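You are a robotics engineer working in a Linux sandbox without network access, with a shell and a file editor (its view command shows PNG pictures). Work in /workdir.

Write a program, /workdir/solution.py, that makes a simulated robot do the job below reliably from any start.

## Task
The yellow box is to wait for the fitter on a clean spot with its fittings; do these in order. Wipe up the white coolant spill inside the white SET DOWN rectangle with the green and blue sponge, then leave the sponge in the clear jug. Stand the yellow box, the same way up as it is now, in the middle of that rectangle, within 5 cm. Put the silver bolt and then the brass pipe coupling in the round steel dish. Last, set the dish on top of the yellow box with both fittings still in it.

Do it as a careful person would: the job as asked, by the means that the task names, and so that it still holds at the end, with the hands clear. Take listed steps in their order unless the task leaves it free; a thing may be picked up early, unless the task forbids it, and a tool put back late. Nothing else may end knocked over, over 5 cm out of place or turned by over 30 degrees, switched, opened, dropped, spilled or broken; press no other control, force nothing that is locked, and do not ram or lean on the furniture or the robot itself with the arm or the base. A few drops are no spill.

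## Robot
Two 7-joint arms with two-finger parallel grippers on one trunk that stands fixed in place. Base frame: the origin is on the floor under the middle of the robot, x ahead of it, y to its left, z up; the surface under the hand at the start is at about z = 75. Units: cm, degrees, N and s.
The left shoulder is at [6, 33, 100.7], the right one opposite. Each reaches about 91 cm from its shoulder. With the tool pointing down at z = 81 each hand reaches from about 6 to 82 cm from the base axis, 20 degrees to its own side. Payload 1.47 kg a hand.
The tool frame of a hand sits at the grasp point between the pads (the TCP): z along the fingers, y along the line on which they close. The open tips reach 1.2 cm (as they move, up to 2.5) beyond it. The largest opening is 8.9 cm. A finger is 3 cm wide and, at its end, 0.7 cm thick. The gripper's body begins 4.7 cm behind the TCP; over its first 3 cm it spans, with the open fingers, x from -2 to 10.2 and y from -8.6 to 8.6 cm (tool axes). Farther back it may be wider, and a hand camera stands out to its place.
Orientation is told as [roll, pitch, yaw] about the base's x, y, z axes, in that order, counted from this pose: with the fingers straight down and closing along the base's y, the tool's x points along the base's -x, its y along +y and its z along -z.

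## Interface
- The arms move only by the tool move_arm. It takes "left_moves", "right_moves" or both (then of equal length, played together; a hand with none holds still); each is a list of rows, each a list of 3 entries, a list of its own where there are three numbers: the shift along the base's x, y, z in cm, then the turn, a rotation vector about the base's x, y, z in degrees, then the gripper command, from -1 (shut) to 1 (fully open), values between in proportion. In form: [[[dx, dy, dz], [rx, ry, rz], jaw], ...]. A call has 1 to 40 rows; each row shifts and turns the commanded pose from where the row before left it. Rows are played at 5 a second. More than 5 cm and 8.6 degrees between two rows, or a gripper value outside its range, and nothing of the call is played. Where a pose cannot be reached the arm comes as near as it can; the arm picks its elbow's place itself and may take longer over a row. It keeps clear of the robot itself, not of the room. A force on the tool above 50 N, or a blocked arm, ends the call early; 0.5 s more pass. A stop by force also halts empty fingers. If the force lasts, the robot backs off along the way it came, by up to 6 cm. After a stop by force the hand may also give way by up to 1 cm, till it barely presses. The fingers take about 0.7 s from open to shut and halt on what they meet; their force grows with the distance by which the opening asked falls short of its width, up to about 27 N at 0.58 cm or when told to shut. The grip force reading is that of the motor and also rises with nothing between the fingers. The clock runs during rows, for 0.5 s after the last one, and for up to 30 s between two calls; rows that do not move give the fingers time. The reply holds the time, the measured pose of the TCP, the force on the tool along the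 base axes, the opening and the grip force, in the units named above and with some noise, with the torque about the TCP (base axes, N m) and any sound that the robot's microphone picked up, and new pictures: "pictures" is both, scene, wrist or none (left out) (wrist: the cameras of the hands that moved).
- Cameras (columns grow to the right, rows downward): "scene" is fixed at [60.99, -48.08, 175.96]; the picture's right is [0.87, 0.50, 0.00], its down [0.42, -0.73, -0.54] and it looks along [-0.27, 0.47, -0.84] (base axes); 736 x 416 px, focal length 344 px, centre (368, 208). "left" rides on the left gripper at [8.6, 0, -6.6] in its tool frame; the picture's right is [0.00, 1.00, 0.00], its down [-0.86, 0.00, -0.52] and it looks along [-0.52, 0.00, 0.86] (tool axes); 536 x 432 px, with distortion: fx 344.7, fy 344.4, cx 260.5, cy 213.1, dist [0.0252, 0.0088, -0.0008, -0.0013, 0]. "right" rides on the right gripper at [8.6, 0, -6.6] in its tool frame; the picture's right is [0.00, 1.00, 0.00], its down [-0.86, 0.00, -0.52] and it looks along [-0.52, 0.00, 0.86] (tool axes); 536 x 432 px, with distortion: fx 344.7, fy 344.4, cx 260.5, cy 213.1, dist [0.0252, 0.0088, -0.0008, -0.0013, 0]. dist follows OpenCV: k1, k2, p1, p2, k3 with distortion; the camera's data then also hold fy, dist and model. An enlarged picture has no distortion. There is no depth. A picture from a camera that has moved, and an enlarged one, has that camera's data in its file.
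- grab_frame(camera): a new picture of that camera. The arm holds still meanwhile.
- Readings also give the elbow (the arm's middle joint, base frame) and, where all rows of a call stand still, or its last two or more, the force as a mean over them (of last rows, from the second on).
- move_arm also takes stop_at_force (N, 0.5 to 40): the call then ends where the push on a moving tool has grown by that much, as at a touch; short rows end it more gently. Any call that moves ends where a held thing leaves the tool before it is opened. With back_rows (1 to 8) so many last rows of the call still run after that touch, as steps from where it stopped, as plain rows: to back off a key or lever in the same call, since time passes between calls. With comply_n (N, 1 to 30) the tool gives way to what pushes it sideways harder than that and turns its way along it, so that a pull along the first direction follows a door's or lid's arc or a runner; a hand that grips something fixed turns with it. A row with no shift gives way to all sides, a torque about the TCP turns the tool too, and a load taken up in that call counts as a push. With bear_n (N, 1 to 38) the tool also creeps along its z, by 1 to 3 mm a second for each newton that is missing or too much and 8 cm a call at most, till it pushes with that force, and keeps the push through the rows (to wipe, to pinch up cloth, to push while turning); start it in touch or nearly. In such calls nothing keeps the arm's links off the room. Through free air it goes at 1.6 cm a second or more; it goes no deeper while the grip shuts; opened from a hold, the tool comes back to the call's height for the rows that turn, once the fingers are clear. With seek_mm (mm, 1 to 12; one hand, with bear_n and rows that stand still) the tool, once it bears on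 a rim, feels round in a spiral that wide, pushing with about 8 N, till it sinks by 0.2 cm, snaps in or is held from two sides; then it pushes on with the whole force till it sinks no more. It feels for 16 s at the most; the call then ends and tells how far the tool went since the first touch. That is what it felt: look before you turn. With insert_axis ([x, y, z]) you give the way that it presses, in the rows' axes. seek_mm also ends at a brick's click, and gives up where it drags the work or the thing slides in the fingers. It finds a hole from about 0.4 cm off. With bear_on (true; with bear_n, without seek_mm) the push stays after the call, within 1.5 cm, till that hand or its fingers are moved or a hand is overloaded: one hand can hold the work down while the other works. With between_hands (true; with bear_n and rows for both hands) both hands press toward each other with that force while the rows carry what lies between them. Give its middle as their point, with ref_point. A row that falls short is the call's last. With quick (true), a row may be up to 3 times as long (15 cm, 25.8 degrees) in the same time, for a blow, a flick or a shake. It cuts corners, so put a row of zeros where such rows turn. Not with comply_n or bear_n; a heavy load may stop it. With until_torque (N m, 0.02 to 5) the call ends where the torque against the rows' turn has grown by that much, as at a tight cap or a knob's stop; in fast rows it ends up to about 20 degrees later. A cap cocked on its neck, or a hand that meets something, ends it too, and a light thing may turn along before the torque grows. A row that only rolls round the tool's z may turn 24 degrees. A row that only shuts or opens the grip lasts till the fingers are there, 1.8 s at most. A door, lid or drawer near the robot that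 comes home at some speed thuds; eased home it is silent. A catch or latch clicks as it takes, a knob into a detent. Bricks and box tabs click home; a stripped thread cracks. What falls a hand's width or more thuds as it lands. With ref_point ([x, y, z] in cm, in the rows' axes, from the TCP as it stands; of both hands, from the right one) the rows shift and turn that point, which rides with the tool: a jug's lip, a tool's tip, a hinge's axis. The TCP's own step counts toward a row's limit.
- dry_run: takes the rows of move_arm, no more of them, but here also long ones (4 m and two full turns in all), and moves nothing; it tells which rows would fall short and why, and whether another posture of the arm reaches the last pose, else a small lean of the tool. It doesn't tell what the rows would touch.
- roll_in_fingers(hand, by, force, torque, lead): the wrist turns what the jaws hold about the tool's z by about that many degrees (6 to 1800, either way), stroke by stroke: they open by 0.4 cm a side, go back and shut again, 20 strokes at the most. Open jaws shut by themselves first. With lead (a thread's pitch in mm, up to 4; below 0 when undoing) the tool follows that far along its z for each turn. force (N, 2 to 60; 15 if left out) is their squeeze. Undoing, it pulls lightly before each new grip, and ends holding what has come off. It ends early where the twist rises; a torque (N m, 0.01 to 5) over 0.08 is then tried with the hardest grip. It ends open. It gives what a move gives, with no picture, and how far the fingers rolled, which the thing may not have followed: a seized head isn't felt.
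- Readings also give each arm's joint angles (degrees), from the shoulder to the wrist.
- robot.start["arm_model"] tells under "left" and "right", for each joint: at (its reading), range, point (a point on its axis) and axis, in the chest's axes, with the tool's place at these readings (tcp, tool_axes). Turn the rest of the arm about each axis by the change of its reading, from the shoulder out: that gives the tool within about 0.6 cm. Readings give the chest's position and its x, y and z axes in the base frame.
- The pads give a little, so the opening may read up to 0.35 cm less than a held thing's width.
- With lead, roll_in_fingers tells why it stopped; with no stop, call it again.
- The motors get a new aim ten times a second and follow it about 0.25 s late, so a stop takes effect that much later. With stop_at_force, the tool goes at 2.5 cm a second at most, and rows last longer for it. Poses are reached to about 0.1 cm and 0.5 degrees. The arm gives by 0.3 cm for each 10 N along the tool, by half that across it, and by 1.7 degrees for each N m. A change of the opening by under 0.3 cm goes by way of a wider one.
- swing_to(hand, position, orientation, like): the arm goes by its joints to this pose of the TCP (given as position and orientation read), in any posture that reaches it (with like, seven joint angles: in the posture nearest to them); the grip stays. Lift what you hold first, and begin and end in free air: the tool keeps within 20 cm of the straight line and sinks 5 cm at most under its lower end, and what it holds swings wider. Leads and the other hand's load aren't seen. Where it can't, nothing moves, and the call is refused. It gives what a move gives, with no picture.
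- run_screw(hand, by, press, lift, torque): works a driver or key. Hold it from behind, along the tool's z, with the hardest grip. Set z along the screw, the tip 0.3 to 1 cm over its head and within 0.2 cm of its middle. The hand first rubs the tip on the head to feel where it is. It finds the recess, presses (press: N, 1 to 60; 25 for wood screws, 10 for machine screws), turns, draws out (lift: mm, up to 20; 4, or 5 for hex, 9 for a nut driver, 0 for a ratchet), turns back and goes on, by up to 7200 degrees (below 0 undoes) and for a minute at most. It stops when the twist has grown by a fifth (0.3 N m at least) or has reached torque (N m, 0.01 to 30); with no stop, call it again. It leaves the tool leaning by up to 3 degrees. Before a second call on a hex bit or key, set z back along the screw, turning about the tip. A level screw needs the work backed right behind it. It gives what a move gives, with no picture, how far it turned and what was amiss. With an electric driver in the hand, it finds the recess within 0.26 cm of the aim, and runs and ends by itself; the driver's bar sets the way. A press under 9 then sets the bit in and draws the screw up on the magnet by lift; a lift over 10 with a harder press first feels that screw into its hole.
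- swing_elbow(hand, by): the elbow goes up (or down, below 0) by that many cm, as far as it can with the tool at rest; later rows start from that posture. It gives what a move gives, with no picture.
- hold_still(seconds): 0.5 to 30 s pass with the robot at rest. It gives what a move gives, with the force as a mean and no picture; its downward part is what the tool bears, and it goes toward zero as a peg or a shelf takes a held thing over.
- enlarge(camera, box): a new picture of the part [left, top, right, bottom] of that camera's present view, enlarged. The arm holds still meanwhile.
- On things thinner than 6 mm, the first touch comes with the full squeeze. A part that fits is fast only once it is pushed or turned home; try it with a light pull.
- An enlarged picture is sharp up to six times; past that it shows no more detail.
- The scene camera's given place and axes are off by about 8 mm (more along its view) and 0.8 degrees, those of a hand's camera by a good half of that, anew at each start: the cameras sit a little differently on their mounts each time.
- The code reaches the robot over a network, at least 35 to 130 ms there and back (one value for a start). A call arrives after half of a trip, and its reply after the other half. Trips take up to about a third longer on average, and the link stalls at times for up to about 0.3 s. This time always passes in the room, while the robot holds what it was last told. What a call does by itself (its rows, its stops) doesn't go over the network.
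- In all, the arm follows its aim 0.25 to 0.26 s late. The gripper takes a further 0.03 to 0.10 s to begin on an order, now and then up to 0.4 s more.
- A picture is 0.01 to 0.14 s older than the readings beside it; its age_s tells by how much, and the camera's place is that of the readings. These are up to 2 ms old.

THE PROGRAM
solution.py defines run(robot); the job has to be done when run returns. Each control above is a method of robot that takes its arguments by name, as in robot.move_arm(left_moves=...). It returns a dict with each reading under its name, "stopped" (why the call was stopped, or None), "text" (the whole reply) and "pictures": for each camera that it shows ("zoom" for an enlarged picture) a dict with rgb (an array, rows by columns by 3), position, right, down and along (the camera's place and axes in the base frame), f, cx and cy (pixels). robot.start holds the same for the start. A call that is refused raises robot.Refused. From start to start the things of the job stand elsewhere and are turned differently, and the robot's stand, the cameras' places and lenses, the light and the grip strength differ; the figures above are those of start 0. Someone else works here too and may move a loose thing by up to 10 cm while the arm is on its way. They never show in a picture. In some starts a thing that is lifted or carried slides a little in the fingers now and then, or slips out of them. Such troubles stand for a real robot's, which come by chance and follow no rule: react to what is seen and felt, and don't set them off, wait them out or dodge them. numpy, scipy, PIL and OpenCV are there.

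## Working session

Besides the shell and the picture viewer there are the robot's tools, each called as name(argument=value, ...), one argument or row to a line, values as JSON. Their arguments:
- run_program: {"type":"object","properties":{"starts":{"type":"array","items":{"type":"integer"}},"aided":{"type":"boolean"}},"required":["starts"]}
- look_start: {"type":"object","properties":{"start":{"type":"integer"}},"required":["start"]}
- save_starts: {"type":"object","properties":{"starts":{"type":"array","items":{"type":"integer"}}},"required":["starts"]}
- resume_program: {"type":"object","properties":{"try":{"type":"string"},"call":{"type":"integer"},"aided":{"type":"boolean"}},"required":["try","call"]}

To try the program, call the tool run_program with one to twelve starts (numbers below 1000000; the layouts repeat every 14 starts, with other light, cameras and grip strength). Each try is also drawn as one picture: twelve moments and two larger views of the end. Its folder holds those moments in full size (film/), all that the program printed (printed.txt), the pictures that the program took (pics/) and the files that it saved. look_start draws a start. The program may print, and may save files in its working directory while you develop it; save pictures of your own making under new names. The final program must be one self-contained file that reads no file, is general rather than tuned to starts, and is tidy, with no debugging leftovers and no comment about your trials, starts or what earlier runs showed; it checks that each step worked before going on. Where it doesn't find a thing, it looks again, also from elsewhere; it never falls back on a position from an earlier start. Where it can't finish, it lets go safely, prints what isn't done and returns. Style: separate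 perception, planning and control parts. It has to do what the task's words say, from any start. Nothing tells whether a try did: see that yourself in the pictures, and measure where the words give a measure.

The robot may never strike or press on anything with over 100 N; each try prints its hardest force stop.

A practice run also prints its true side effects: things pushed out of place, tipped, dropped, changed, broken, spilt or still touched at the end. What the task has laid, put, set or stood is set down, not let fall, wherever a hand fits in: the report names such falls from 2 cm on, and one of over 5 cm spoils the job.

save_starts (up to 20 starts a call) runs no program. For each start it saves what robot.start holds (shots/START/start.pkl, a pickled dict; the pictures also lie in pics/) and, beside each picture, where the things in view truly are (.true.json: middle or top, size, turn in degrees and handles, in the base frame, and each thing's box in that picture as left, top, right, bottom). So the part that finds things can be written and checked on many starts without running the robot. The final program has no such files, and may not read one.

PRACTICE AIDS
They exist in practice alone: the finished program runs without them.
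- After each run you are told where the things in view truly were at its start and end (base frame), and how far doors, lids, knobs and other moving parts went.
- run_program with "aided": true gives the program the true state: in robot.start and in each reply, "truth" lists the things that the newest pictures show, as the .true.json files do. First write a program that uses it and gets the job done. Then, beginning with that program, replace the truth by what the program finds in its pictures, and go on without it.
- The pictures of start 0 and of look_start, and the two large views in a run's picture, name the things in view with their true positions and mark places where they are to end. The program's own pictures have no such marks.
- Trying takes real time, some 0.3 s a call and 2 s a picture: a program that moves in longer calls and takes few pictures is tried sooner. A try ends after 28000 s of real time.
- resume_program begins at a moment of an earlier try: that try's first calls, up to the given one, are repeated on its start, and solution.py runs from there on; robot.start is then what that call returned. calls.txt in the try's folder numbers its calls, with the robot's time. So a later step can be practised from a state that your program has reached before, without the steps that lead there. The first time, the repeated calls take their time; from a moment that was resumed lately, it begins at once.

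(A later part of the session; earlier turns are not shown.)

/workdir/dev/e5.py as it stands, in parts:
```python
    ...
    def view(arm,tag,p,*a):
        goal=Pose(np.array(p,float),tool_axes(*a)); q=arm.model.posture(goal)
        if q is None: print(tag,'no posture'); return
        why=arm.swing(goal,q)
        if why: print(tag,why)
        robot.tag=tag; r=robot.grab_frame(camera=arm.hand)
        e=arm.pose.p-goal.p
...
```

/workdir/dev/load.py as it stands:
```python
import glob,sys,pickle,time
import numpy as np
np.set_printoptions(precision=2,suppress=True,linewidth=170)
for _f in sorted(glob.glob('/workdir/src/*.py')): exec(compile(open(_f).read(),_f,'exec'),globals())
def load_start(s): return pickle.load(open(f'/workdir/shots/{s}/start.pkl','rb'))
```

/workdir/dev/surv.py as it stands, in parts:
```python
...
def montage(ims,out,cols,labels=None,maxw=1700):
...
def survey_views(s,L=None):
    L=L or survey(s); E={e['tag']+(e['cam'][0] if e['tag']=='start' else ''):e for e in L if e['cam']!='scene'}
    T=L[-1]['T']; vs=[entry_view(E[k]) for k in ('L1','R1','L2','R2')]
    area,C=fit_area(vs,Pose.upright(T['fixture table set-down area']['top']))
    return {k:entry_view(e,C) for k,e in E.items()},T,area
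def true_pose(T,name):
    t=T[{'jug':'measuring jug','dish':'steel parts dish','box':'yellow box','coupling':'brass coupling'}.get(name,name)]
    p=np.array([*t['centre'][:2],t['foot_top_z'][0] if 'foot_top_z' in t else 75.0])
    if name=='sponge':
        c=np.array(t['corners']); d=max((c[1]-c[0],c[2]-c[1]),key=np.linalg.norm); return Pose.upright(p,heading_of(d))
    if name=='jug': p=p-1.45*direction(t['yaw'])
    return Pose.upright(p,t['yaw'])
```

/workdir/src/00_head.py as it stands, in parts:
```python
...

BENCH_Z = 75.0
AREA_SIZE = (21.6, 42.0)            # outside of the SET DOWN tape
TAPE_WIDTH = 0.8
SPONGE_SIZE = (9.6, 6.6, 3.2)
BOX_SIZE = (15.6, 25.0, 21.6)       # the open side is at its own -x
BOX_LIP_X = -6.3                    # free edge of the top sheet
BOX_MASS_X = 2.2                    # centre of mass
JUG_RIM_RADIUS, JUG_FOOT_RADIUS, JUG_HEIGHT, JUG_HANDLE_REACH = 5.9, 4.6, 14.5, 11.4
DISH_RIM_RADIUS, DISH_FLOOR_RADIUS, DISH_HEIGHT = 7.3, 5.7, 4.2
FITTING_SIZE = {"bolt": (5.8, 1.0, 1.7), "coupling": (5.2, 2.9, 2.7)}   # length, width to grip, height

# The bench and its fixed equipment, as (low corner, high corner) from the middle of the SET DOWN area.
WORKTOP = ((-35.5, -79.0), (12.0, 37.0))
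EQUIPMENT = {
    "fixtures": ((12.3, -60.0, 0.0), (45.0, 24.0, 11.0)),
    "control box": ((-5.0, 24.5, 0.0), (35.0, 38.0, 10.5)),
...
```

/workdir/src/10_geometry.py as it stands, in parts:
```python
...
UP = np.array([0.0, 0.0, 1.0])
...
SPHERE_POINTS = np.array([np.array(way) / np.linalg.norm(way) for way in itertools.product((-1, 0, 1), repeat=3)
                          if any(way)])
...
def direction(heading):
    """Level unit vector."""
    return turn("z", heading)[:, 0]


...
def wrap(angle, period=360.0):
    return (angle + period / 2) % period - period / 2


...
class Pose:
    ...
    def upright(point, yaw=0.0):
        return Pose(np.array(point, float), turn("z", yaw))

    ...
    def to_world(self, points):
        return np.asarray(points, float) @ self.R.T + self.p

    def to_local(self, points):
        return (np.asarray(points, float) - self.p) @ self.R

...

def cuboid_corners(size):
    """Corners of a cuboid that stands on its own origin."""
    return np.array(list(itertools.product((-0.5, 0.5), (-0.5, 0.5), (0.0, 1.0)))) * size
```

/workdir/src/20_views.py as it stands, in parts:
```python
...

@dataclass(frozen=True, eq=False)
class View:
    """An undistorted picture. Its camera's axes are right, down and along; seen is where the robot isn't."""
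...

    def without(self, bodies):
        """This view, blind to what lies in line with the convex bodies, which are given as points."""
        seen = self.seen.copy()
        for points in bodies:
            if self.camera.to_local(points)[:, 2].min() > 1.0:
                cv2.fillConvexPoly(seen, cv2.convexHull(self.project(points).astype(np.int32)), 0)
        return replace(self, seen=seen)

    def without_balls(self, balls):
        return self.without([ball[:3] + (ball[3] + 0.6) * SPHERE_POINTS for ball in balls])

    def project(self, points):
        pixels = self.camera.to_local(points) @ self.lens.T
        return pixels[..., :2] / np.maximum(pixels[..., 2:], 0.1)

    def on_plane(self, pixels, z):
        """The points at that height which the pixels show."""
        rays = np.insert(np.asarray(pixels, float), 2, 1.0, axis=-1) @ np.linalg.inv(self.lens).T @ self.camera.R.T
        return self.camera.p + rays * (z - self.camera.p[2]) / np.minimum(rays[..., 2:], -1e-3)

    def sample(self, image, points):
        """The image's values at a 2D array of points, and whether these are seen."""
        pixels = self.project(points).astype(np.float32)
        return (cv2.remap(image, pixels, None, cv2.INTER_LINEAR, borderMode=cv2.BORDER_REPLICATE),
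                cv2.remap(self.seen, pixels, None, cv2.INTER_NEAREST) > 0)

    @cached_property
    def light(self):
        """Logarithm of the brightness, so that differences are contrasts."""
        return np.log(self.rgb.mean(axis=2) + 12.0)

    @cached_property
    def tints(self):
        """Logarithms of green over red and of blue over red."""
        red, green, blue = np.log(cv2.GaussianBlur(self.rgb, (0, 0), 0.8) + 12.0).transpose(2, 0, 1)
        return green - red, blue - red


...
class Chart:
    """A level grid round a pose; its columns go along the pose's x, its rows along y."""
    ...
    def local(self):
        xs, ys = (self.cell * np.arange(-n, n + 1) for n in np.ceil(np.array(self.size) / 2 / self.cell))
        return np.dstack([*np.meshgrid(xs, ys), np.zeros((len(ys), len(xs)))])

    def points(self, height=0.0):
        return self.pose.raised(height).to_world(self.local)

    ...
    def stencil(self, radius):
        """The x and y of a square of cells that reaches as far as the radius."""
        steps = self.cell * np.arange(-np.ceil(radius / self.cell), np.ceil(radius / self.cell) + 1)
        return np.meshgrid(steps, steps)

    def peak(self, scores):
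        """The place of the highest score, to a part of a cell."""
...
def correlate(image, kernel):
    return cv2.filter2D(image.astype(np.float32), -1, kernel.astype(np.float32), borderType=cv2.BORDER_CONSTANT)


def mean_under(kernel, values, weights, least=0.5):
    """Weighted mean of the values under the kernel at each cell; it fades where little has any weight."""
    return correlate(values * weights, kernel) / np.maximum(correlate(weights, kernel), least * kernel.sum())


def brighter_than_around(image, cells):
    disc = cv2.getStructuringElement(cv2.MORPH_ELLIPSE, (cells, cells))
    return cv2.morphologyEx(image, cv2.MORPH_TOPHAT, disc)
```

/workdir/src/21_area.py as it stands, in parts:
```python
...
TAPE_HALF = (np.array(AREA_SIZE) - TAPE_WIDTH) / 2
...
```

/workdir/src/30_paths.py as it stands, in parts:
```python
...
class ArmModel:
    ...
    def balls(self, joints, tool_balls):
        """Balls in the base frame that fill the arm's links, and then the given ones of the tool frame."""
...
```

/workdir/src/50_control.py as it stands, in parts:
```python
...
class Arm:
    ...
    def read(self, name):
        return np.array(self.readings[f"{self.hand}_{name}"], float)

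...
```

View /workdir/v/a.png

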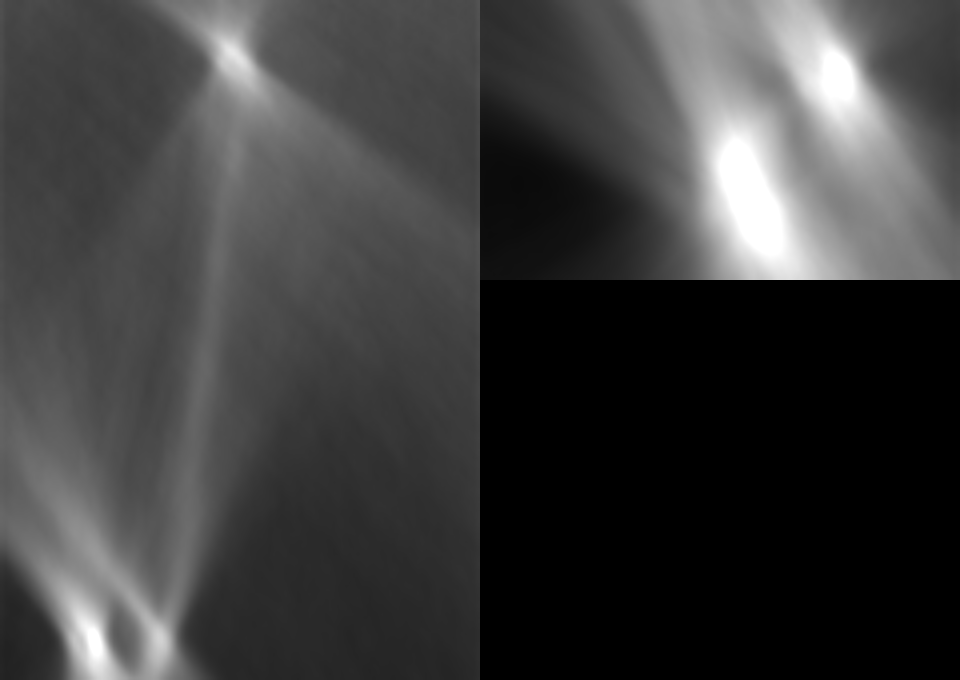

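```bash
cd /workdir && python3 - <<'EOF'
p='/workdir/src/00_head.py'; s=open(p).read()
a=s.index('BENCH_Z = 75.0'); b=s.index('# The bench and its fixed')
s=s[:a]+'''BENCH_Z = 75.0
AREA_SIZE = (21.6, 42.0)                    # outside of the SET DOWN tape
TAPE_WIDTH = 0.8
LABEL = ((-9.4, -7.4), (-5.2, 7.4))         # corners of the lettered label, from the middle of the area

# Length, width and height. The box is open at its own -x; the jug's handle is at its own +x.
SIZE = {"sponge": (9.6, 6.6, 3.2), "box": (15.6, 25.0, 21.6), "jug": (12.0, 12.0, 14.5), "dish": (15.0, 15.0, 4.2),
        "bolt": (5.8, 1.2, 1.4), "coupling": (5.2, 2.9, 2.7)}
FITTINGS = ("bolt", "coupling")
RINGS = {"jug": ((4.15, 0.0), (4.95, 0.0), (5.9, 14.5)), "dish": ((6.3, 1.2), (7.5, 4.0))}     # radius and height
JUG_HANDLE = (5.9, 10.3, 2.4, 13.0)         # from and to which x it reaches, its width and the height of its top
BOX_LIP_X = -6.3                            # free edge of the top sheet
BOX_MASS_X = 2.2                            # centre of mass

'''+s[b:]
open(p,'w').write(s)
EOF
cat > src/22_things.py <<'EOF'


# ======================================================================================================
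# Perception: the things
# ======================================================================================================

def edge_field(view, chart, height):
    """How much of an edge there is at each cell, as the cosine and sine of twice its normal's angle."""
    light, seen = view.sample(view.light, chart.points(height))
    along_y, along_x = np.gradient(light, chart.cell)
    scale = seen / (along_x ** 2 + along_y ** 2 + 0.2 ** 2)
    return np.array([(along_x ** 2 - along_y ** 2) * scale, 2 * along_x * along_y * scale, seen])


def find_round(name, views, chart):
    """The pose of the jug or the dish by its circular edges, and how well these match."""
    x, y = chart.stencil(SIZE[name][0] / 2 + 1.0)
    twice = 2 * np.arctan2(y, x)
    match = weight = 0.0
    for radius, height in RINGS[name]:
        band = np.exp(-0.5 * ((np.hypot(x, y) - radius) / 0.14) ** 2)
        band /= band.sum()
        cosine, sine, seen = sum(edge_field(view, chart, height) for view in views)
        match = match + correlate(cosine, band * np.cos(twice)) + correlate(sine, band * np.sin(twice))
        weight = weight + correlate(seen, band)
    scores = match / (np.maximum(weight, 0.8 * len(RINGS[name])) + 0.3)
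    pose = Pose.upright(chart.peak(scores))
    return (turned_to_handle(pose, views) if name == "jug" else pose), float(scores.max())


def turned_to_handle(jug, views):
    """The jug's pose with its x along the straight edges of its handle and away from its spout."""
    near, far, width, height = JUG_HANDLE
    sides = [((near + 0.4, sign * width / 2), (far - 0.8, sign * width / 2), height) for sign in (-1, 1)]
    spout = [((-7.1, sign * 0.7), (-4.6, sign * 3.8), SIZE["jug"][2]) for sign in (-1, 1)]
    chart, yaws = Chart(jug, (2 * far + 1, 2 * far + 1), 0.1), np.arange(0.0, 360.0, 2.0)
    scores = np.zeros(len(yaws))
    for start, end, z in sides + spout:
        cosine, sine, _ = (cv2.GaussianBlur(part, (0, 0), 1.2) for part in sum(edge_field(view, chart, z) for view in views))
        spin = np.exp(1j * np.radians(yaws))[:, None]
        cells = spin * np.linspace(complex(*start), complex(*end), 30) / chart.cell + len(cosine) // 2 * (1 + 1j)
        field = (cosine + 1j * sine)[np.rint(cells.imag).astype(int), np.rint(cells.real).astype(int)]
        tangent = spin * np.exp(1j * np.angle(complex(*end) - complex(*start)))
        scores -= (field / tangent ** 2).real.mean(axis=1)
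    return Pose.upright(jug.p, yaws[np.argmax(ndimage.gaussian_filter1d(scores, 1.0, mode="wrap"))])


def colour_mask(name, view):
    green, blue = view.tints
    if name == "sponge":
        return np.maximum(green, blue) > 0.3
    return (view.rgb[..., :2].min(axis=2) - view.rgb[..., 2] > 50) & (blue < -0.4)


def largest_patch(name, view, chart):
    """The largest patch of the thing's colour over the chart: its area, middle and pixels of true outline."""
    mask = (colour_mask(name, view) & (view.seen > 0)).astype(np.uint8)
    mask = cv2.morphologyEx(mask, cv2.MORPH_OPEN, np.ones((3, 3), np.uint8))
    inside = cv2.erode(view.seen, np.ones((7, 7), np.uint8))
    patches = []
    for contour in cv2.findContours(mask, cv2.RETR_EXTERNAL, cv2.CHAIN_APPROX_NONE)[0]:
        moments = cv2.moments(contour)
        if moments["m00"] < 200:
            continue
        middle = view.on_plane(np.array([moments["m10"], moments["m01"]]) / moments["m00"], chart.pose.p[2] + SIZE[name][2] / 2)
        if np.all(np.abs(chart.pose.to_local(middle)[:2]) < np.array(chart.size) / 2):
            outline = contour[::3, 0]
            patches.append((moments["m00"] * (view.camera.to_local(middle)[2] / view.lens[0, 0]) ** 2, middle,
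                            outline[inside[outline[:, 1], outline[:, 0]] > 0].astype(float)))
    return max(patches, key=lambda patch: patch[0], default=None)


def beyond_outline(view, body, pixels):
    """How far, in cm at the body's distance, the pixels lie outside the outline of a convex body."""
    hull = view.project(body)
    hull = hull[cv2.convexHull(hull.astype(np.float32), returnPoints=False).ravel()]
    normals = (np.roll(hull, -1, axis=0) - hull)[:, ::-1] * (1.0, -1.0)
    normals /= np.linalg.norm(normals, axis=1, keepdims=True)
    outside = (pixels @ normals.T - (hull * normals).sum(axis=1)).max(axis=1)
    return outside * view.camera.to_local(body.mean(axis=0))[2] / view.lens[0, 0]


def find_cuboid(name, views, chart, size=None):
    """The pose of the sponge or the box by its coloured outline, and the share of that outline which fits."""
    size = size or SIZE[name]
    patches = [(view, *patch) for view in views if (patch := largest_patch(name, view, chart))]
    patches = [patch for patch in patches if patch[1] > 0.15 * size[0] * size[1] and len(patch[3]) > 20]
    if not patches:
        return None, 0.0
    corners = cuboid_corners(size)

    def misfit(values):
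        body = Pose.upright((*values[:2], chart.pose.p[2]), values[2]).to_world(corners)
        return np.concatenate([beyond_outline(view, body, outline) for view, _, _, outline in patches])

    middle = max(patches, key=lambda patch: patch[1])[2]
    fits = [optimize.least_squares(misfit, (*middle[:2], yaw), loss="soft_l1", f_scale=0.3, x_scale=(1, 1, 10), max_nfev=25)
            for yaw in (-60.0, 0.0, 60.0)]
    fit = optimize.least_squares(misfit, min(fits, key=lambda fit: fit.cost).x, loss="cauchy", f_scale=0.15, x_scale=(1, 1, 10))
    return Pose.upright((*fit.x[:2], chart.pose.p[2]), wrap(fit.x[2], 180.0)), float(np.mean(np.abs(fit.fun) < 0.4))
EOF
cat > /tmp/t1.py <<'EOF'
exec(open('/workdir/dev/surv.py').read())
for s in range(101,114):
    V,T,a=survey_views(s)
    ch=Chart(Pose.upright(a.to_world([-11.75,-21,0]),a.yaw),(47.5,116),0.2)
    line=f'{s} '
    for name in ('jug','dish','sponge','box'):
        tp=true_pose(T,name); t0=time.process_time()
        f=find_round if name in RINGS else find_cuboid
        p,sc=f(name,[V[k] for k in ('L1','R1','L2','R2')],ch)
        line+=f"| {name} {(p.p-tp.p)[:2]} {wrap(p.yaw-tp.yaw,360 if name=='jug' else 180) if name!='dish' else 0:.0f} s{sc:.2f} t{time.process_time()-t0:.2f}"
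    print(line)
    line='     single:'
    for name in ('jug','dish'):
        tp=true_pose(T,name)
        line+=' |'+name
        for k in V:
            p,sc=find_round(name,[V[k]],ch); ok=np.linalg.norm(p.p-tp.p)<0.7
            line+=f" {'+' if ok else '-'}{sc:.2f}"+(f"({wrap(p.yaw-tp.yaw):.0f})" if ok and name=='jug' else '')
    print(line)
EOF
python3 /tmp/t1.py
```

```text
101 | jug [-0.   -0.09] 2 s0.39 t0.21| dish [ 0.11 -0.04] 0 s0.63 t0.11| sponge [-0.01 -0.15] 7 s0.62 t0.10| box [ 0.75 -0.14] -3 s0.48 t0.10
     single: |jug -0.23 +0.41(-2) +0.40(0) -0.25 -0.23 +0.37(2) -0.17 +0.40(0) +0.40(0) -0.21 |dish +0.68 -0.24 -0.24 +0.59 +0.56 -0.22 +0.45 -0.12 -0.23 +0.61
102 | jug [0.12 0.08] 139 s0.40 t0.21| dish [-0.07 -0.05] 0 s0.60 t0.11| sponge [ 0.25 -0.4 ] -0 s0.55 t0.06| box [ 0.67 -0.29] -3 s0.54 t0.08
     single: |jug -0.24 +0.27(1) +0.42(179) -0.20 -0.24 +0.35(79) -0.20 +0.43(-1) +0.39(1) -0.12 |dish +0.58 -0.24 -0.25 +0.49 +0.48 -0.17 +0.45 -0.14 -0.22 +0.15
103 | jug [-0.01  0.07] 1 s0.37 t0.24| dish [-0.3  -0.16] 0 s0.61 t0.13| sponge [-0.34 -0.52] -0 s0.49 t0.06| box [ 0.52 -0.32] -3 s0.46 t0.10
     single: |jug -0.24 +0.28(-1) +0.35(1) -0.26 -0.25 +0.35(135) -0.19 +0.39(-1) +0.37(-1) -0.22 |dish +0.59 +0.26 -0.24 +0.55 +0.49 -0.18 +0.36 -0.13 -0.19 +0.59
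104 | jug [-0.01 -0.06] 1 s0.38 t0.21| dish [0.15 0.04] 0 s0.59 t0.10| sponge [-0.62 -0.25] 0 s0.49 t0.08| box [ 1.32 -0.06] -1 s0.46 t0.09
     single: |jug -0.26 -0.19 +0.30(-3) -0.27 -0.24 +0.42(3) -0.20 +0.42(-1) +0.39(-1) -0.21 |dish +0.64 -0.22 -0.23 +0.51 +0.52 -0.20 +0.51 -0.13 -0.20 +0.64
105 | jug [-0.04  0.11] 1 s0.32 t0.21| dish [-0.19 -0.08] 0 s0.61 t0.11| sponge [0.17 0.39] -0 s0.58 t0.08| box [ 0.61 -0.29] -3 s0.49 t0.09
     single: |jug -0.32 -0.24 +0.35(1) -0.24 +0.24(-17) +0.36(103) -0.22 +0.35(-81) +0.40(1) -0.25 |dish +0.62 -0.23 -0.24 +0.60 +0.54 -0.25 +0.41 -0.15 -0.19 +0.55
106 | jug [-0.11  0.07] 1 s0.39 t0.21| dish [ 0.01 -0.19] 0 s0.62 t0.11| sponge [-0.37  0.22] 20 s0.30 t0.08| box [ 0.47 -0.1 ] -2 s0.49 t0.10
     single: |jug -0.29 -0.30 +0.37(-1) -0.27 -0.24 +0.36(-11) -0.22 +0.44(1) +0.42(1) -0.20 |dish +0.63 -0.23 -0.25 +0.58 +0.56 -0.18 +0.36 -0.15 -0.23 +0.37
107 | jug [-0.03 -0.06] -59 s0.44 t0.21| dish [0.06 0.16] 0 s0.53 t0.10| sponge [-0.23 -0.26] 8 s0.48 t0.08| box [ 0.91 -0.19] -2 s0.47 t0.09
     single: |jug -0.22 +0.32(-1) +0.46(1) -0.24 -0.22 +0.39(-59) -0.21 +0.39(-1) +0.40(-1) -0.22 |dish +0.53 -0.25 -0.25 +0.45 +0.42 -0.17 +0.39 -0.14 -0.25 +0.49
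108 | jug [0.08 0.15] 1 s0.36 t0.20| dish [-0.04  0.06] 0 s0.71 t0.10| sponge [ 0.35 -0.32] 0 s0.63 t0.04| box [ 0.69 -0.37] -3 s0.50 t0.07
     single: |jug -0.20 +0.32(87) +0.38(1) -0.33 +0.24(-103) +0.33(35) -0.19 +0.41(1) +0.44(-1) -0.31 |dish +0.48 +0.33 -0.24 +0.65 +0.67 +0.19 +0.45 -0.22 -0.19 +0.59
109 | jug [ 0.09 -0.01] 0 s0.40 t0.20| dish [-0.02  0.01] 0 s0.60 t0.10| sponge [ 0.48 -0.28] 0 s0.33 t0.07| box [ 1.25 -0.06] 0 s0.64 t0.07
     single: |jug -0.21 +0.33(64) +0.42(0) -0.28 -0.22 +0.39(40) -0.19 +0.36(0) +0.40(0) -0.29 |dish +0.60 -0.21 -0.26 +0.53 +0.60 -0.20 +0.41 -0.10 -0.20 +0.48
110 | jug [0.03 0.07] -0 s0.40 t0.20| dish [-0.08 -0.25] 0 s0.57 t0.11| sponge [-0.32 -0.53] -0 s0.50 t0.08| box [ 0.56 -0.32] -2 s0.45 t0.11
     single: |jug -0.24 +0.28(112) +0.44(-0) -0.30 -0.24 +0.33(-86) -0.19 +0.42(-0) +0.39(-0) -0.18 |dish +0.55 -0.23 -0.25 +0.49 +0.35 -0.17 -0.32 -0.14 -0.24 +0.64
111 | jug [0.03 0.12] 63 s0.40 t0.21| dish [-0.09 -0.05] 0 s0.58 t0.11| sponge [-0.06 -0.64] -1 s0.54 t0.05| box [ 0.7  -0.25] -3 s0.52 t0.08
     single: |jug -0.23 -0.24 +0.36(157) -0.25 -0.24 +0.39(63) -0.21 +0.45(1) +0.40(-1) -0.26 |dish +0.52 -0.23 -0.24 +0.50 +0.39 -0.18 +0.44 -0.16 -0.24 +0.55
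112 | jug [0.06 0.02] 84 s0.37 t0.21| dish [-0.09  0.06] 0 s0.66 t0.11| sponge [ 0.3  -0.07] 15 s0.31 t0.08| box [ 0.74 -0.3 ] -3 s0.49 t0.08
     single: |jug -0.29 +0.24(0) +0.30(98) -0.26 -0.20 +0.40(82) -0.17 +0.39(124) +0.40(0) -0.29 |dish +0.59 -0.24 -0.20 +0.63 +0.60 -0.17 +0.38 -0.12 -0.20 +0.37
113 | jug [0.05 0.12] 1 s0.35 t0.23| dish [-0.2  -0.13] 0 s0.60 t0.11| sponge [ 0.04 -0.56] 2 s0.45 t0.09| box [ 0.65 -0.33] -3 s0.52 t0.08
     single: |jug -0.21 +0.40(143) +0.32(1) -0.27 -0.23 +0.34(121) -0.19 +0.40(-1) +0.34(-1) -0.21 |dish +0.58 -0.24 -0.24 +0.50 +0.57 -0.20 +0.44 -0.14 -0.19 +0.62
```

```bash
cd /workdir && cat > /tmp/t2.py <<'EOF'
exec(open('/workdir/dev/surv.py').read())
ims=[]
for s in (103,106,109):
    V,T,a=survey_views(s)
    ch=Chart(Pose.upright(a.to_world([-11.75,-21,0]),a.yaw),(47.5,116),0.2)
    for k in ('L1','R1','R2'):
        v=V[k]; im=v.rgb.copy().astype(np.uint8)
        for name in ('sponge','box'):
            P=largest_patch(name,v,ch)
            hull=cv2.convexHull((v.project(true_pose(T,name).to_world(cuboid_corners(SIZE[name])))*16).astype(np.int32))
            cv2.polylines(im,[hull],True,(0,255,255),1,cv2.LINE_AA,4)
            if P:
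                for x,y in P[2].astype(int): im[y,x]=(255,0,0); im[y,x+1]=(255,0,0)
        ims.append(im)
montage(ims,'/workdir/v/a.png',3)
EOF
python3 /tmp/t2.py
```

```text
(no output)
```

View /workdir/v/a.png

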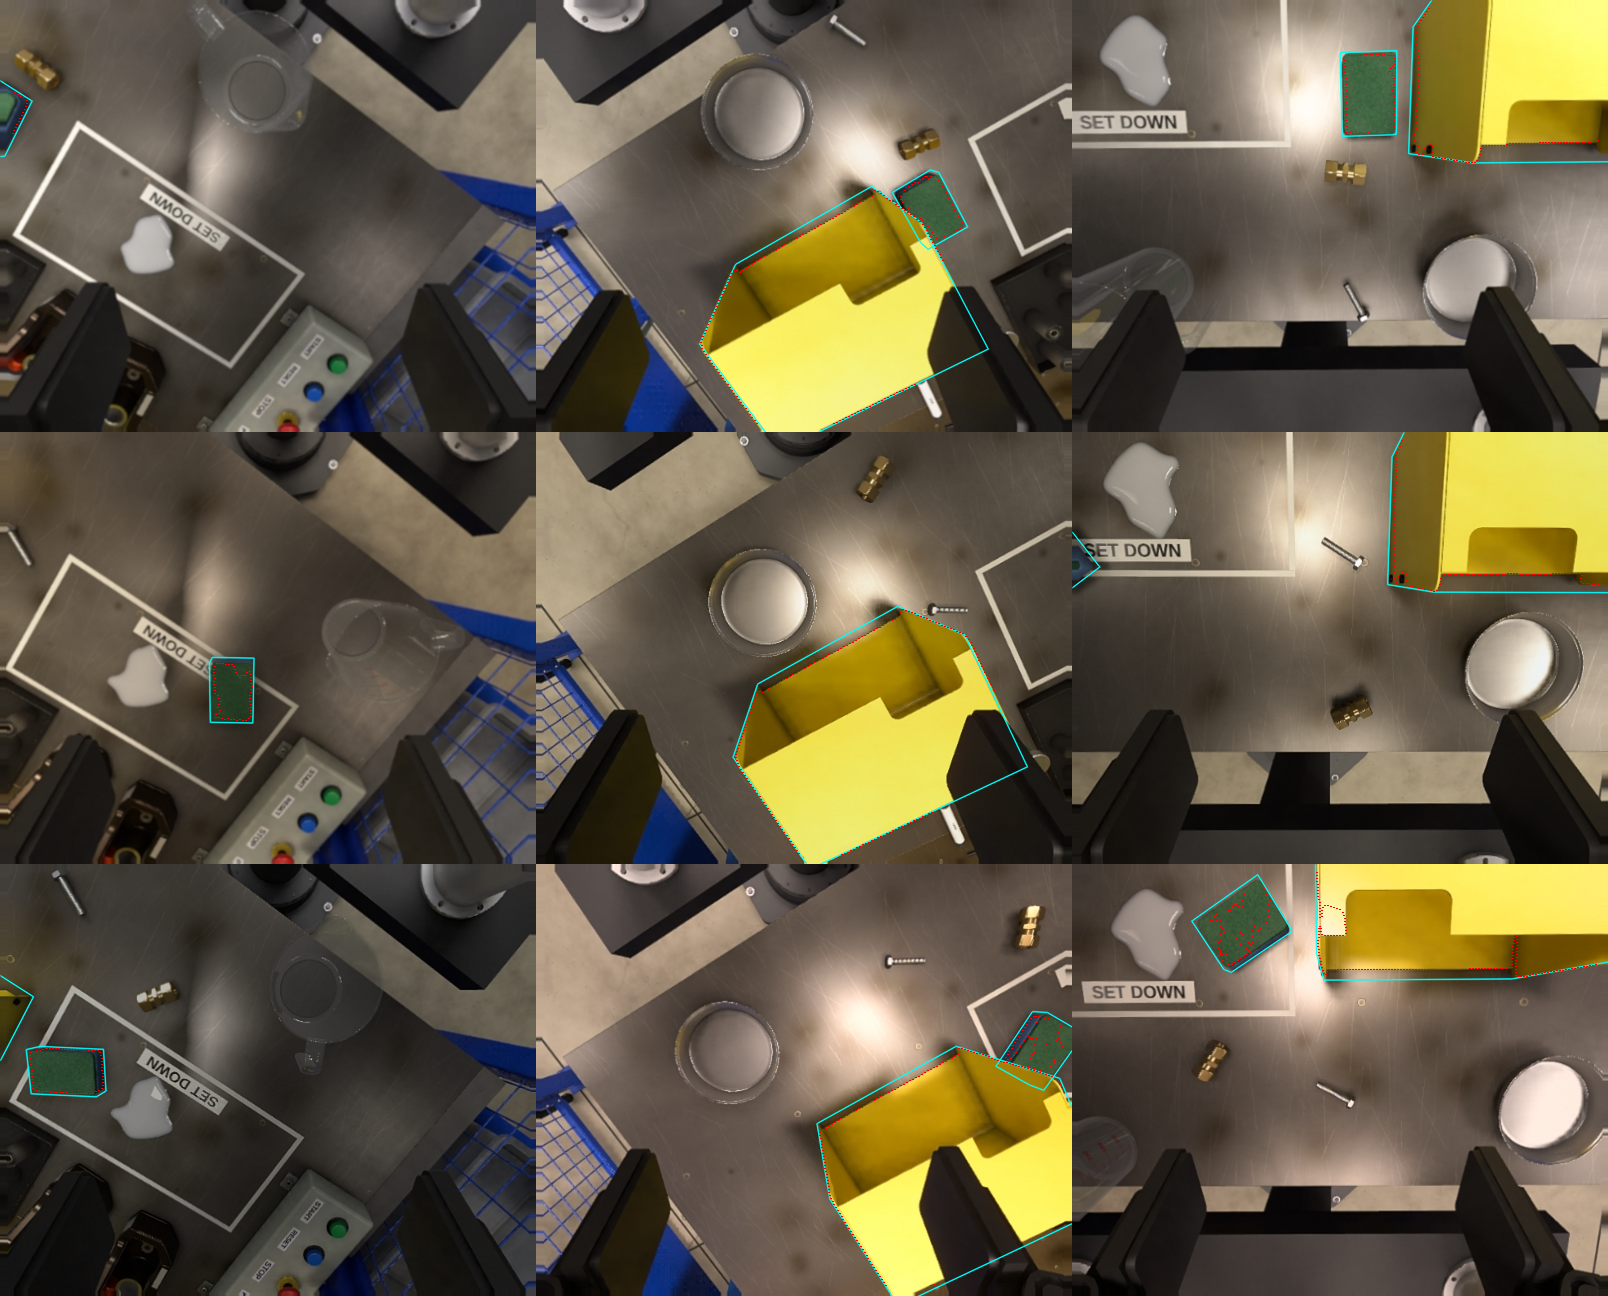

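```bash
cd /workdir && python3 - <<'EOF'
p='/workdir/src/20_views.py'; s=open(p).read()
a=s.index('    @cached_property\n    def tints'); b=s.index('@dataclass(frozen=True, eq=False)\nclass Chart')
s=s[:a]+'''    @cached_property
    def tints(self):
        """Logarithms of green over red and of blue over red, both zero on the grey that fills most of the picture."""
        red, green, blue = np.log(cv2.GaussianBlur(self.rgb, (0, 0), 0.8) + 12.0).transpose(2, 0, 1)
        green, blue = green - red, blue - red
        grey = (self.seen > 0) & (np.abs(green) < 0.2) & (np.abs(blue) < 0.35)
        return tuple(tint - (np.median(tint[grey]) if grey.any() else 0.0) for tint in (green, blue))


'''+s[b:]
open(p,'w').write(s)
EOF
cat > /tmp/t2.py <<'EOF'
exec(open('/workdir/dev/surv.py').read())
H={n:np.zeros((200,260)) for n in('sponge','box','coupling','bench','bolt','dish')}
def hullmask(v,pts,er):
    m=np.zeros(v.seen.shape,np.uint8)
    if v.camera.to_local(pts)[:,2].min()>1: cv2.fillConvexPoly(m,cv2.convexHull(v.project(pts).astype(np.int32)),1)
    k=np.ones((abs(er),)*2,np.uint8)
    return (cv2.erode(m,k) if er>0 else cv2.dilate(m,k))>0
for s in range(101,114):
    V,T,a=survey_views(s)
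    for k,v in V.items():
        g,b=v.tints
        M={n:hullmask(v,true_pose(T,n).to_world(cuboid_corners(np.array(SIZE[n])*(1 if n in('box','sponge') else [.8,.6,.7]))+([0.8,0,0] if n=='box' else 0)*np.ones(3)*0),7 if n=='box' else 3) for n in H if n!='bench'}
        M['box']=hullmask(v,true_pose(T,'box').to_world(cuboid_corners((14,25,21.6))+[.8,0,0]),7)
        big={n:hullmask(v,true_pose(T,n).to_world(cuboid_corners(SIZE[n])),-9) for n in H if n!='bench'}
        P=a.to_local(v.on_plane(np.dstack(np.meshgrid(np.arange(536),np.arange(432))),75))
        M['bench']=(P[...,0]>-35)&(P[...,0]<11)&(P[...,1]>-70)&(P[...,1]<22)&~np.any(list(big.values()),axis=0)
        for n in H:
            m=M[n]&(v.seen>0)
            if n not in('box','bench'): m&=~big['box']
            H[n]+=np.histogram2d(g[m],b[m],bins=(200,260),range=((-1,1),(-1.6,1)))[0]
ims=[]
for n,h in H.items():
    im=np.log1p(h)/np.log1p(h.max())*255; im=cv2.resize(im,None,fx=2,fy=2,interpolation=0); im=np.dstack([im]*3)
    im[::40,::4]=(0,160,160); im[::4,::40]=(0,160,160); im[200,:,0]=255; im[:,320,0]=255
    ims.append(im)
montage(ims,'/workdir/v/a.png',3,list(H))
EOF
python3 /tmp/t2.py
```

```text
(no output)
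```

View /workdir/v/a.png

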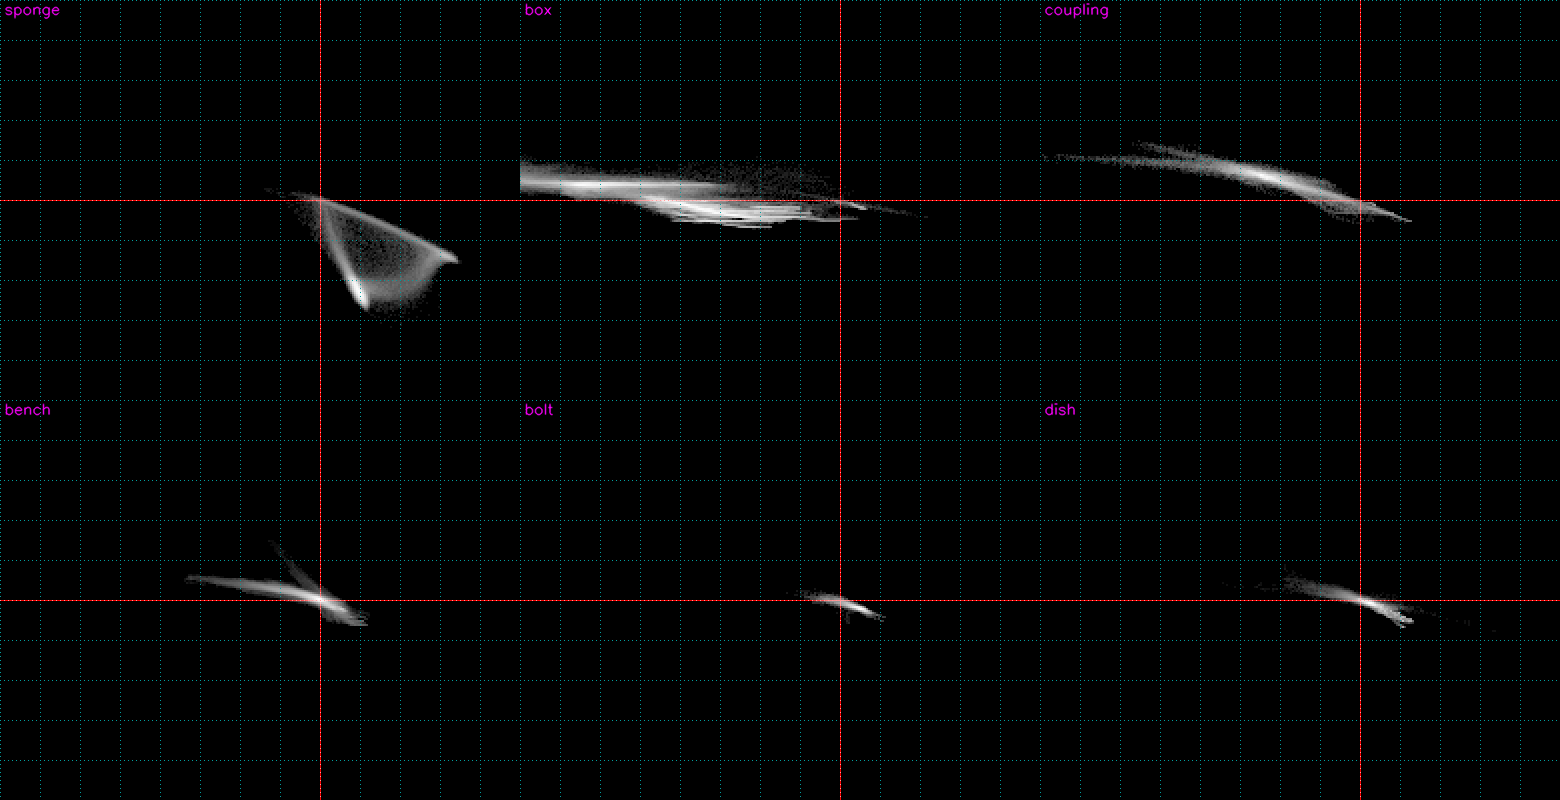

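```bash
cd /workdir && python3 - <<'EOF'
p='/workdir/src/20_views.py'; s=open(p).read()
a=s.index('    def without(self, bodies):'); b=s.index('    def project(self, points):')
s=s[:a]+'''    def without(self, bodies):
        """This view, blind to what lies in line with the convex bodies, which are given as points."""
        seen = self.seen.copy()
        for points in bodies:
            depth = self.camera.to_local(points)[:, 2:] - 1.0
            front = depth[:, 0] > 0
            if front.any():
                part = depth[front, None] / (depth[front, None] - depth[~front])
                cut = points[front, None] + part * (points[~front] - points[front, None])
                pixels = self.project(np.vstack([points[front], cut.reshape(-1, 3)]))
                cv2.fillConvexPoly(seen, cv2.convexHull(pixels.astype(np.int32)), 0)
        return replace(self, seen=seen)

    def without_balls(self, balls):
        apart = np.linalg.norm(balls[:, :3] - self.camera.p, axis=1) > balls[:, 3] + 2.0
        return self.without([ball[:3] + (ball[3] + 0.6) * SPHERE_POINTS for ball in balls[apart]])

'''+s[b:]
open(p,'w').write(s)

p='/workdir/src/10_geometry.py'; s=open(p).read()
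a=s.index('def cuboid_corners')
s=s[:a]+'''def corners_between(low, high):
    return np.array(list(itertools.product(*zip(low, high))), float)


def cuboid_corners(size, margin=0.0):
    """Corners of a cuboid that stands on its own origin."""
    half = np.array(size) / 2
    return corners_between(-half - margin, half + margin) + half * UP


def circle_points(radius, height, count=16):
    return np.array([radius * direction(angle) + height * UP for angle in np.arange(count) * 360.0 / count])
'''
open(p,'w').write(s)

p='/workdir/src/22_things.py'; s=open(p).read()
s=s.replace('''        return np.maximum(green, blue) > 0.3
    return (view.rgb[..., :2].min(axis=2) - view.rgb[..., 2] > 50) & (blue < -0.4)''','''        return green + 0.3 * blue > 0.24
    return (view.rgb[..., :2].min(axis=2) - view.rgb[..., 2] > 45) & (green - blue > 0.25)''')
s=s.replace('''    corners = cuboid_corners(size)

    def misfit(values):
        body = Pose.upright((*values[:2], chart.pose.p[2]), values[2]).to_world(corners)
        return np.concatenate([beyond_outline(view, body, outline) for view, _, _, outline in patches])
''','''    parts = box_parts() if name == "box" else [cuboid_corners(size, -0.1)]

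    def misfit(values):
        pose = Pose.upright((*values[:2], chart.pose.p[2]), values[2])
        return np.concatenate([np.min([beyond_outline(view, pose.to_world(part), outline) for part in parts], axis=0)
                               for view, _, _, outline in patches])
''')
s=s.replace('''def find_cuboid(''','''def box_parts():
    """The box as convex parts: its body, and the side walls that stand out at the open side."""
    x, y, z = np.array(SIZE["box"]) * (0.5, 0.5, 1.0)
    return [corners_between((BOX_LIP_X, -y, 0.0), (x, y, z)),
            *(corners_between((-x, side * y, 0.0), (x, side * (y - 0.2), z)) for side in (-1, 1))]


def find_cuboid(''')
s+='''

def find_fitting(name, views, chart, allowed):
    """The pose of the bolt (a bar of sharp detail) or the coupling (of brass) on the allowed cells, and the match."""
    length, width, height = SIZE[name]
    detail = brass = weight = 0.0
    for view in views:
        points = chart.points(height / 2)
        light, seen = view.sample(view.light, points)
        seen = seen & allowed
        detail = detail + seen * np.clip(np.hypot(*np.gradient(light, chart.cell)) - 0.25, 0.0, 0.6) / 0.6
        brass = brass + seen * np.clip((-view.sample(view.tints[1], points)[0] - 0.15) / 0.2, 0.0, 1.0)
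        weight = weight + seen
    detail, brass, weight = detail / np.maximum(weight, 1), brass / np.maximum(weight, 1), np.minimum(weight, 1)
    x, y = chart.stencil(length / 2 + 2.0)
    yaws, found = np.arange(0.0, 180.0, 10.0), []
    for yaw in yaws:
        (c, s, _) = direction(yaw)
        off = np.maximum(np.abs(c * x + s * y) - length / 2, np.abs(c * y - s * x) - width / 2)
        on, beside = np.clip(0.5 - off / chart.cell, 0.0, 1.0), (off > 0.5) & (off < 1.5)
        if name == "bolt":
            scores = mean_under(on, detail - brass, weight, 0.6) - mean_under(beside, detail, weight, 0.2)
        else:
            scores = mean_under(on, brass, weight, 0.6) - 0.5 * mean_under(beside, brass, weight, 0.2)
            scores *= np.minimum(mean_under(on, detail, weight, 0.2) / 0.35, 1.0)
        found.append((scores.max(), chart.peak(scores)))
    best = int(np.argmax([score for score, _ in found]))
    before, score, after = (found[(best + step) % len(yaws)][0] for step in (-1, 0, 1))
    yaw = yaws[best] + 10.0 * (after - before) / (2 * (2 * score - before - after) + 1e-9)
    return Pose.upright(found[best][1], chart.pose.yaw + yaw), float(score)
'''
open(p,'w').write(s)

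p='/workdir/src/21_area.py'; s=open(p).read()
s+='''

def area_markings(area, margin=0.35):
    """The tape's four sides and the label, each as the corners of a flat body."""
    x, y = TAPE_HALF
    spans = [((-x, side * y), (x, side * y)) for side in (-1, 1)] + [((side * x, -y), (side * x, y)) for side in (-1, 1)]
    spans = [(np.subtract(low, TAPE_WIDTH / 2), np.add(high, TAPE_WIDTH / 2)) for low, high in spans] + [LABEL]
    return [area.to_world(corners_between((*np.subtract(low, margin), 0.0), (*np.add(high, margin), 0.0)))
            for low, high in spans]


def find_spill(views, area):
    """Points of the area that are white in all views which see them, and the share of the area that is seen."""
    chart = Chart(area, tuple(2 * TAPE_HALF), 0.2)
    white, known = np.ones(chart.local.shape[:2], bool), np.zeros(chart.local.shape[:2], bool)
    for view in views:
        light, seen = view.without(area_markings(area, 0.25)).sample(view.light, chart.points())
        white &= (brighter_than_around(light, chart.cells(14.0)) > 0.35) | ~seen
        known |= seen
    white = cv2.morphologyEx((white & known).astype(np.uint8), cv2.MORPH_OPEN, np.ones((3, 3), np.uint8))
    return chart.points()[white > 0], float(known.mean())
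'''
open(p,'w').write(s)
EOF
cat >> dev/surv.py <<'EOF'
def true_bodies(T,skip=()):
    B=[]
    for n in('box','sponge','bolt','coupling'):
        if n not in skip: B.append(true_pose(T,n).to_world(cuboid_corners(SIZE[n],0.5)))
    for n in('jug','dish'):
        if n not in skip: B.append(true_pose(T,n).to_world(np.vstack([circle_points(r+0.7,h) for r,h in RINGS[n]]+([[[11,1.5,13.5],[11,-1.5,13.5],[11,1.5,4],[11,-1.5,4],[-7.7,0,14.5]]] if n=='jug' else []))))
    return B
EOF
cat > /tmp/t1.py <<'EOF'
exec(open('/workdir/dev/surv.py').read())
ims=[]
for s in range(101,114):
    V,T,a=survey_views(s)
    ch=Chart(Pose.upright(a.to_world([-11.75,-21,0]),a.yaw),(47.5,116),0.2)
    line=f'{s} '; four=[V[k] for k in ('L1','R1','L2','R2')]
    for name in ('sponge','box'):
        tp=true_pose(T,name); t0=time.process_time()
        p,sc=find_cuboid(name,four,ch)
        line+=f"| {name} {(p.p-tp.p)[:2]} {wrap(p.yaw-tp.yaw,180):.0f} s{sc:.2f} t{time.process_time()-t0:.2f}"
    al=np.all(np.abs(ch.local[...,:2])<np.array(ch.size)/2-0.5,axis=2)
    vs=[v.without(true_bodies(T,FITTINGS)+area_markings(a)) for v in four]
    for name in FITTINGS:
        tp=true_pose(T,name); t0=time.process_time()
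        p,sc=find_fitting(name,vs,ch,al); dt=time.process_time()-t0
        p2,sc2=find_fitting(name,[v.without([tp.to_world(cuboid_corners(SIZE[name],0.8))]) for v in vs],ch,al)
        line+=f"| {name} {(p.p-tp.p)[:2]} {wrap(p.yaw-tp.yaw,180):.0f} s{sc:.2f}/{sc2:.2f}{np.round(a.to_local(p2.p)[:2])} t{dt:.2f}"
    pts,kn=find_spill([v.without(true_bodies(T)) for v in four],a)
    print(line,len(pts)*.04,round(kn,2))
    c=Chart(a,(26,46),0.1); im=V['L2'].sample(V['L2'].rgb,c.points())[0]
    for q in a.to_local(pts): im[int(round(q[1]/.1+230)),int(round(q[0]/.1+130))]=(255,0,0)
    for b in area_markings(a,0): cv2.polylines(im,[cv2.convexHull(np.rint(a.to_local(b)[:,:2]/.1+[130,230]).astype(np.int32))],True,(0,255,255))
    ims.append(im)
montage(ims,'/workdir/v/a.png',7)
EOF
python3 /tmp/t1.py
```

```text
101 | sponge [-0.03 -0.11] 0 s0.97 t0.07| box [-0.07 -0.02] -0 s0.96 t0.12| bolt [ 0.02 -0.11] -2 s0.73/0.66[  0. -78.] t0.85| coupling [ 0.11 -0.18] -3 s0.78/0.32[11. 35.] t1.09 57.480000000000004 0.81
102 | sponge [ 0.06 -0.04] -0 s0.98 t0.08| box [-0.07 -0.11] -0 s0.97 t0.10| bolt [0.24 0.1 ] 3 s0.76/0.58[ 5. 36.] t0.83| coupling [0.33 0.09] 2 s0.56/0.36[11. 35.] t1.12 58.28 0.81
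103 | sponge [-0.07 -0.11] -1 s0.87 t0.05| box [-0.12 -0.21] -0 s0.92 t0.11| bolt [-0.02  0.07] 2 s0.82/0.57[ 5. 36.] t0.84| coupling [-0.03 -0.05] -1 s0.89/0.31[11. 35.] t1.09 57.96 0.81
104 | sponge [-0.04 -0.14] -0 s0.97 t0.08| box [-0.08 -0.02] -1 s0.79 t0.17| bolt [0.1  0.06] -1 s0.70/0.65[ -1. -78.] t0.85| coupling [ 0.02 -0.17] -1 s0.78/0.36[11. 35.] t1.11 60.32 0.77
105 | sponge [ 0.02 -0.03] -1 s0.99 t0.08| box [-0.05 -0.18] 0 s0.91 t0.11| bolt [-0.01  0.04] 0 s0.81/0.56[ 4. 36.] t0.86| coupling [-0.1  -0.01] -0 s0.76/0.35[11. 35.] t1.10 82.64 0.71
106 | sponge [-0.08  0.08] 0 s0.99 t0.05| box [ 0.01 -0.09] 0 s0.95 t0.10| bolt [-0.09  0.03] 2 s0.84/0.62[ 5. 36.] t0.82| coupling [-0.    0.04] -2 s0.84/0.28[11. 35.] t1.08 63.88 0.74
107 | sponge [-0.   -0.11] 1 s0.99 t0.08| box [ 0.02 -0.09] -0 s0.79 t0.13| bolt [0.   0.12] 2 s0.77/0.60[ 5. 36.] t0.86| coupling [ 0.07 -0.17] -0 s0.80/0.34[11. 35.] t1.14 72.04 0.73
108 | sponge [ 0.1  -0.11] 0 s0.83 t0.06| box [-0.15 -0.13] -1 s0.96 t0.11| bolt [-0.15 -0.09] 1 s0.79/0.61[ 5. 36.] t0.86| coupling [ 0.02 -0.1 ] -1 s0.65/0.37[11. 35.] t1.14 58.68 0.8
109 | sponge [-0.01 -0.13] 0 s0.93 t0.11| box [-0.14 -0.07] 0 s0.91 t0.17| bolt [-0.05 -0.12] 1 s0.81/0.59[ -1. -78.] t0.86| coupling [ 0.04 -0.09] -1 s0.73/0.39[11. 35.] t1.12 73.68 0.71
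110 | sponge [ 0.02 -0.12] -0 s0.97 t0.07| box [-0.02 -0.23] -0 s0.95 t0.12| bolt [ 0.02 -0.05] 3 s0.79/0.58[ 3. 29.] t0.85| coupling [-0.02  0.03] -1 s0.85/0.37[11. 35.] t1.20 60.6 0.81
111 | sponge [ 0.03 -0.08] 1 s0.92 t0.05| box [-0.13 -0.07] -0 s0.97 t0.11| bolt [0.15 0.2 ] -0 s0.79/0.56[ 5. 36.] t0.81| coupling [ 0.16 -0.  ] -2 s0.88/0.25[11. 35.] t1.06 58.4 0.81
112 | sponge [ 0.1  -0.01] -0 s0.99 t0.07| box [-0.15 -0.07] -0 s0.99 t0.11| bolt [0.42 0.02] 1 s0.77/0.57[ 5. 36.] t0.82| coupling [ 0.16 -0.2 ] -2 s0.69/0.34[11. 35.] t1.07 67.24 0.8
113 | sponge [ 0.13 -0.16] 0 s0.99 t0.07| box [-0.13 -0.16] -1 s0.94 t0.11| bolt [-0.05  0.1 ] 2 s0.77/0.57[ 5. 36.] t0.83| coupling [ 0.01 -0.09] 0 s0.88/0.27[11. 35.] t1.08 58.56 0.79
```

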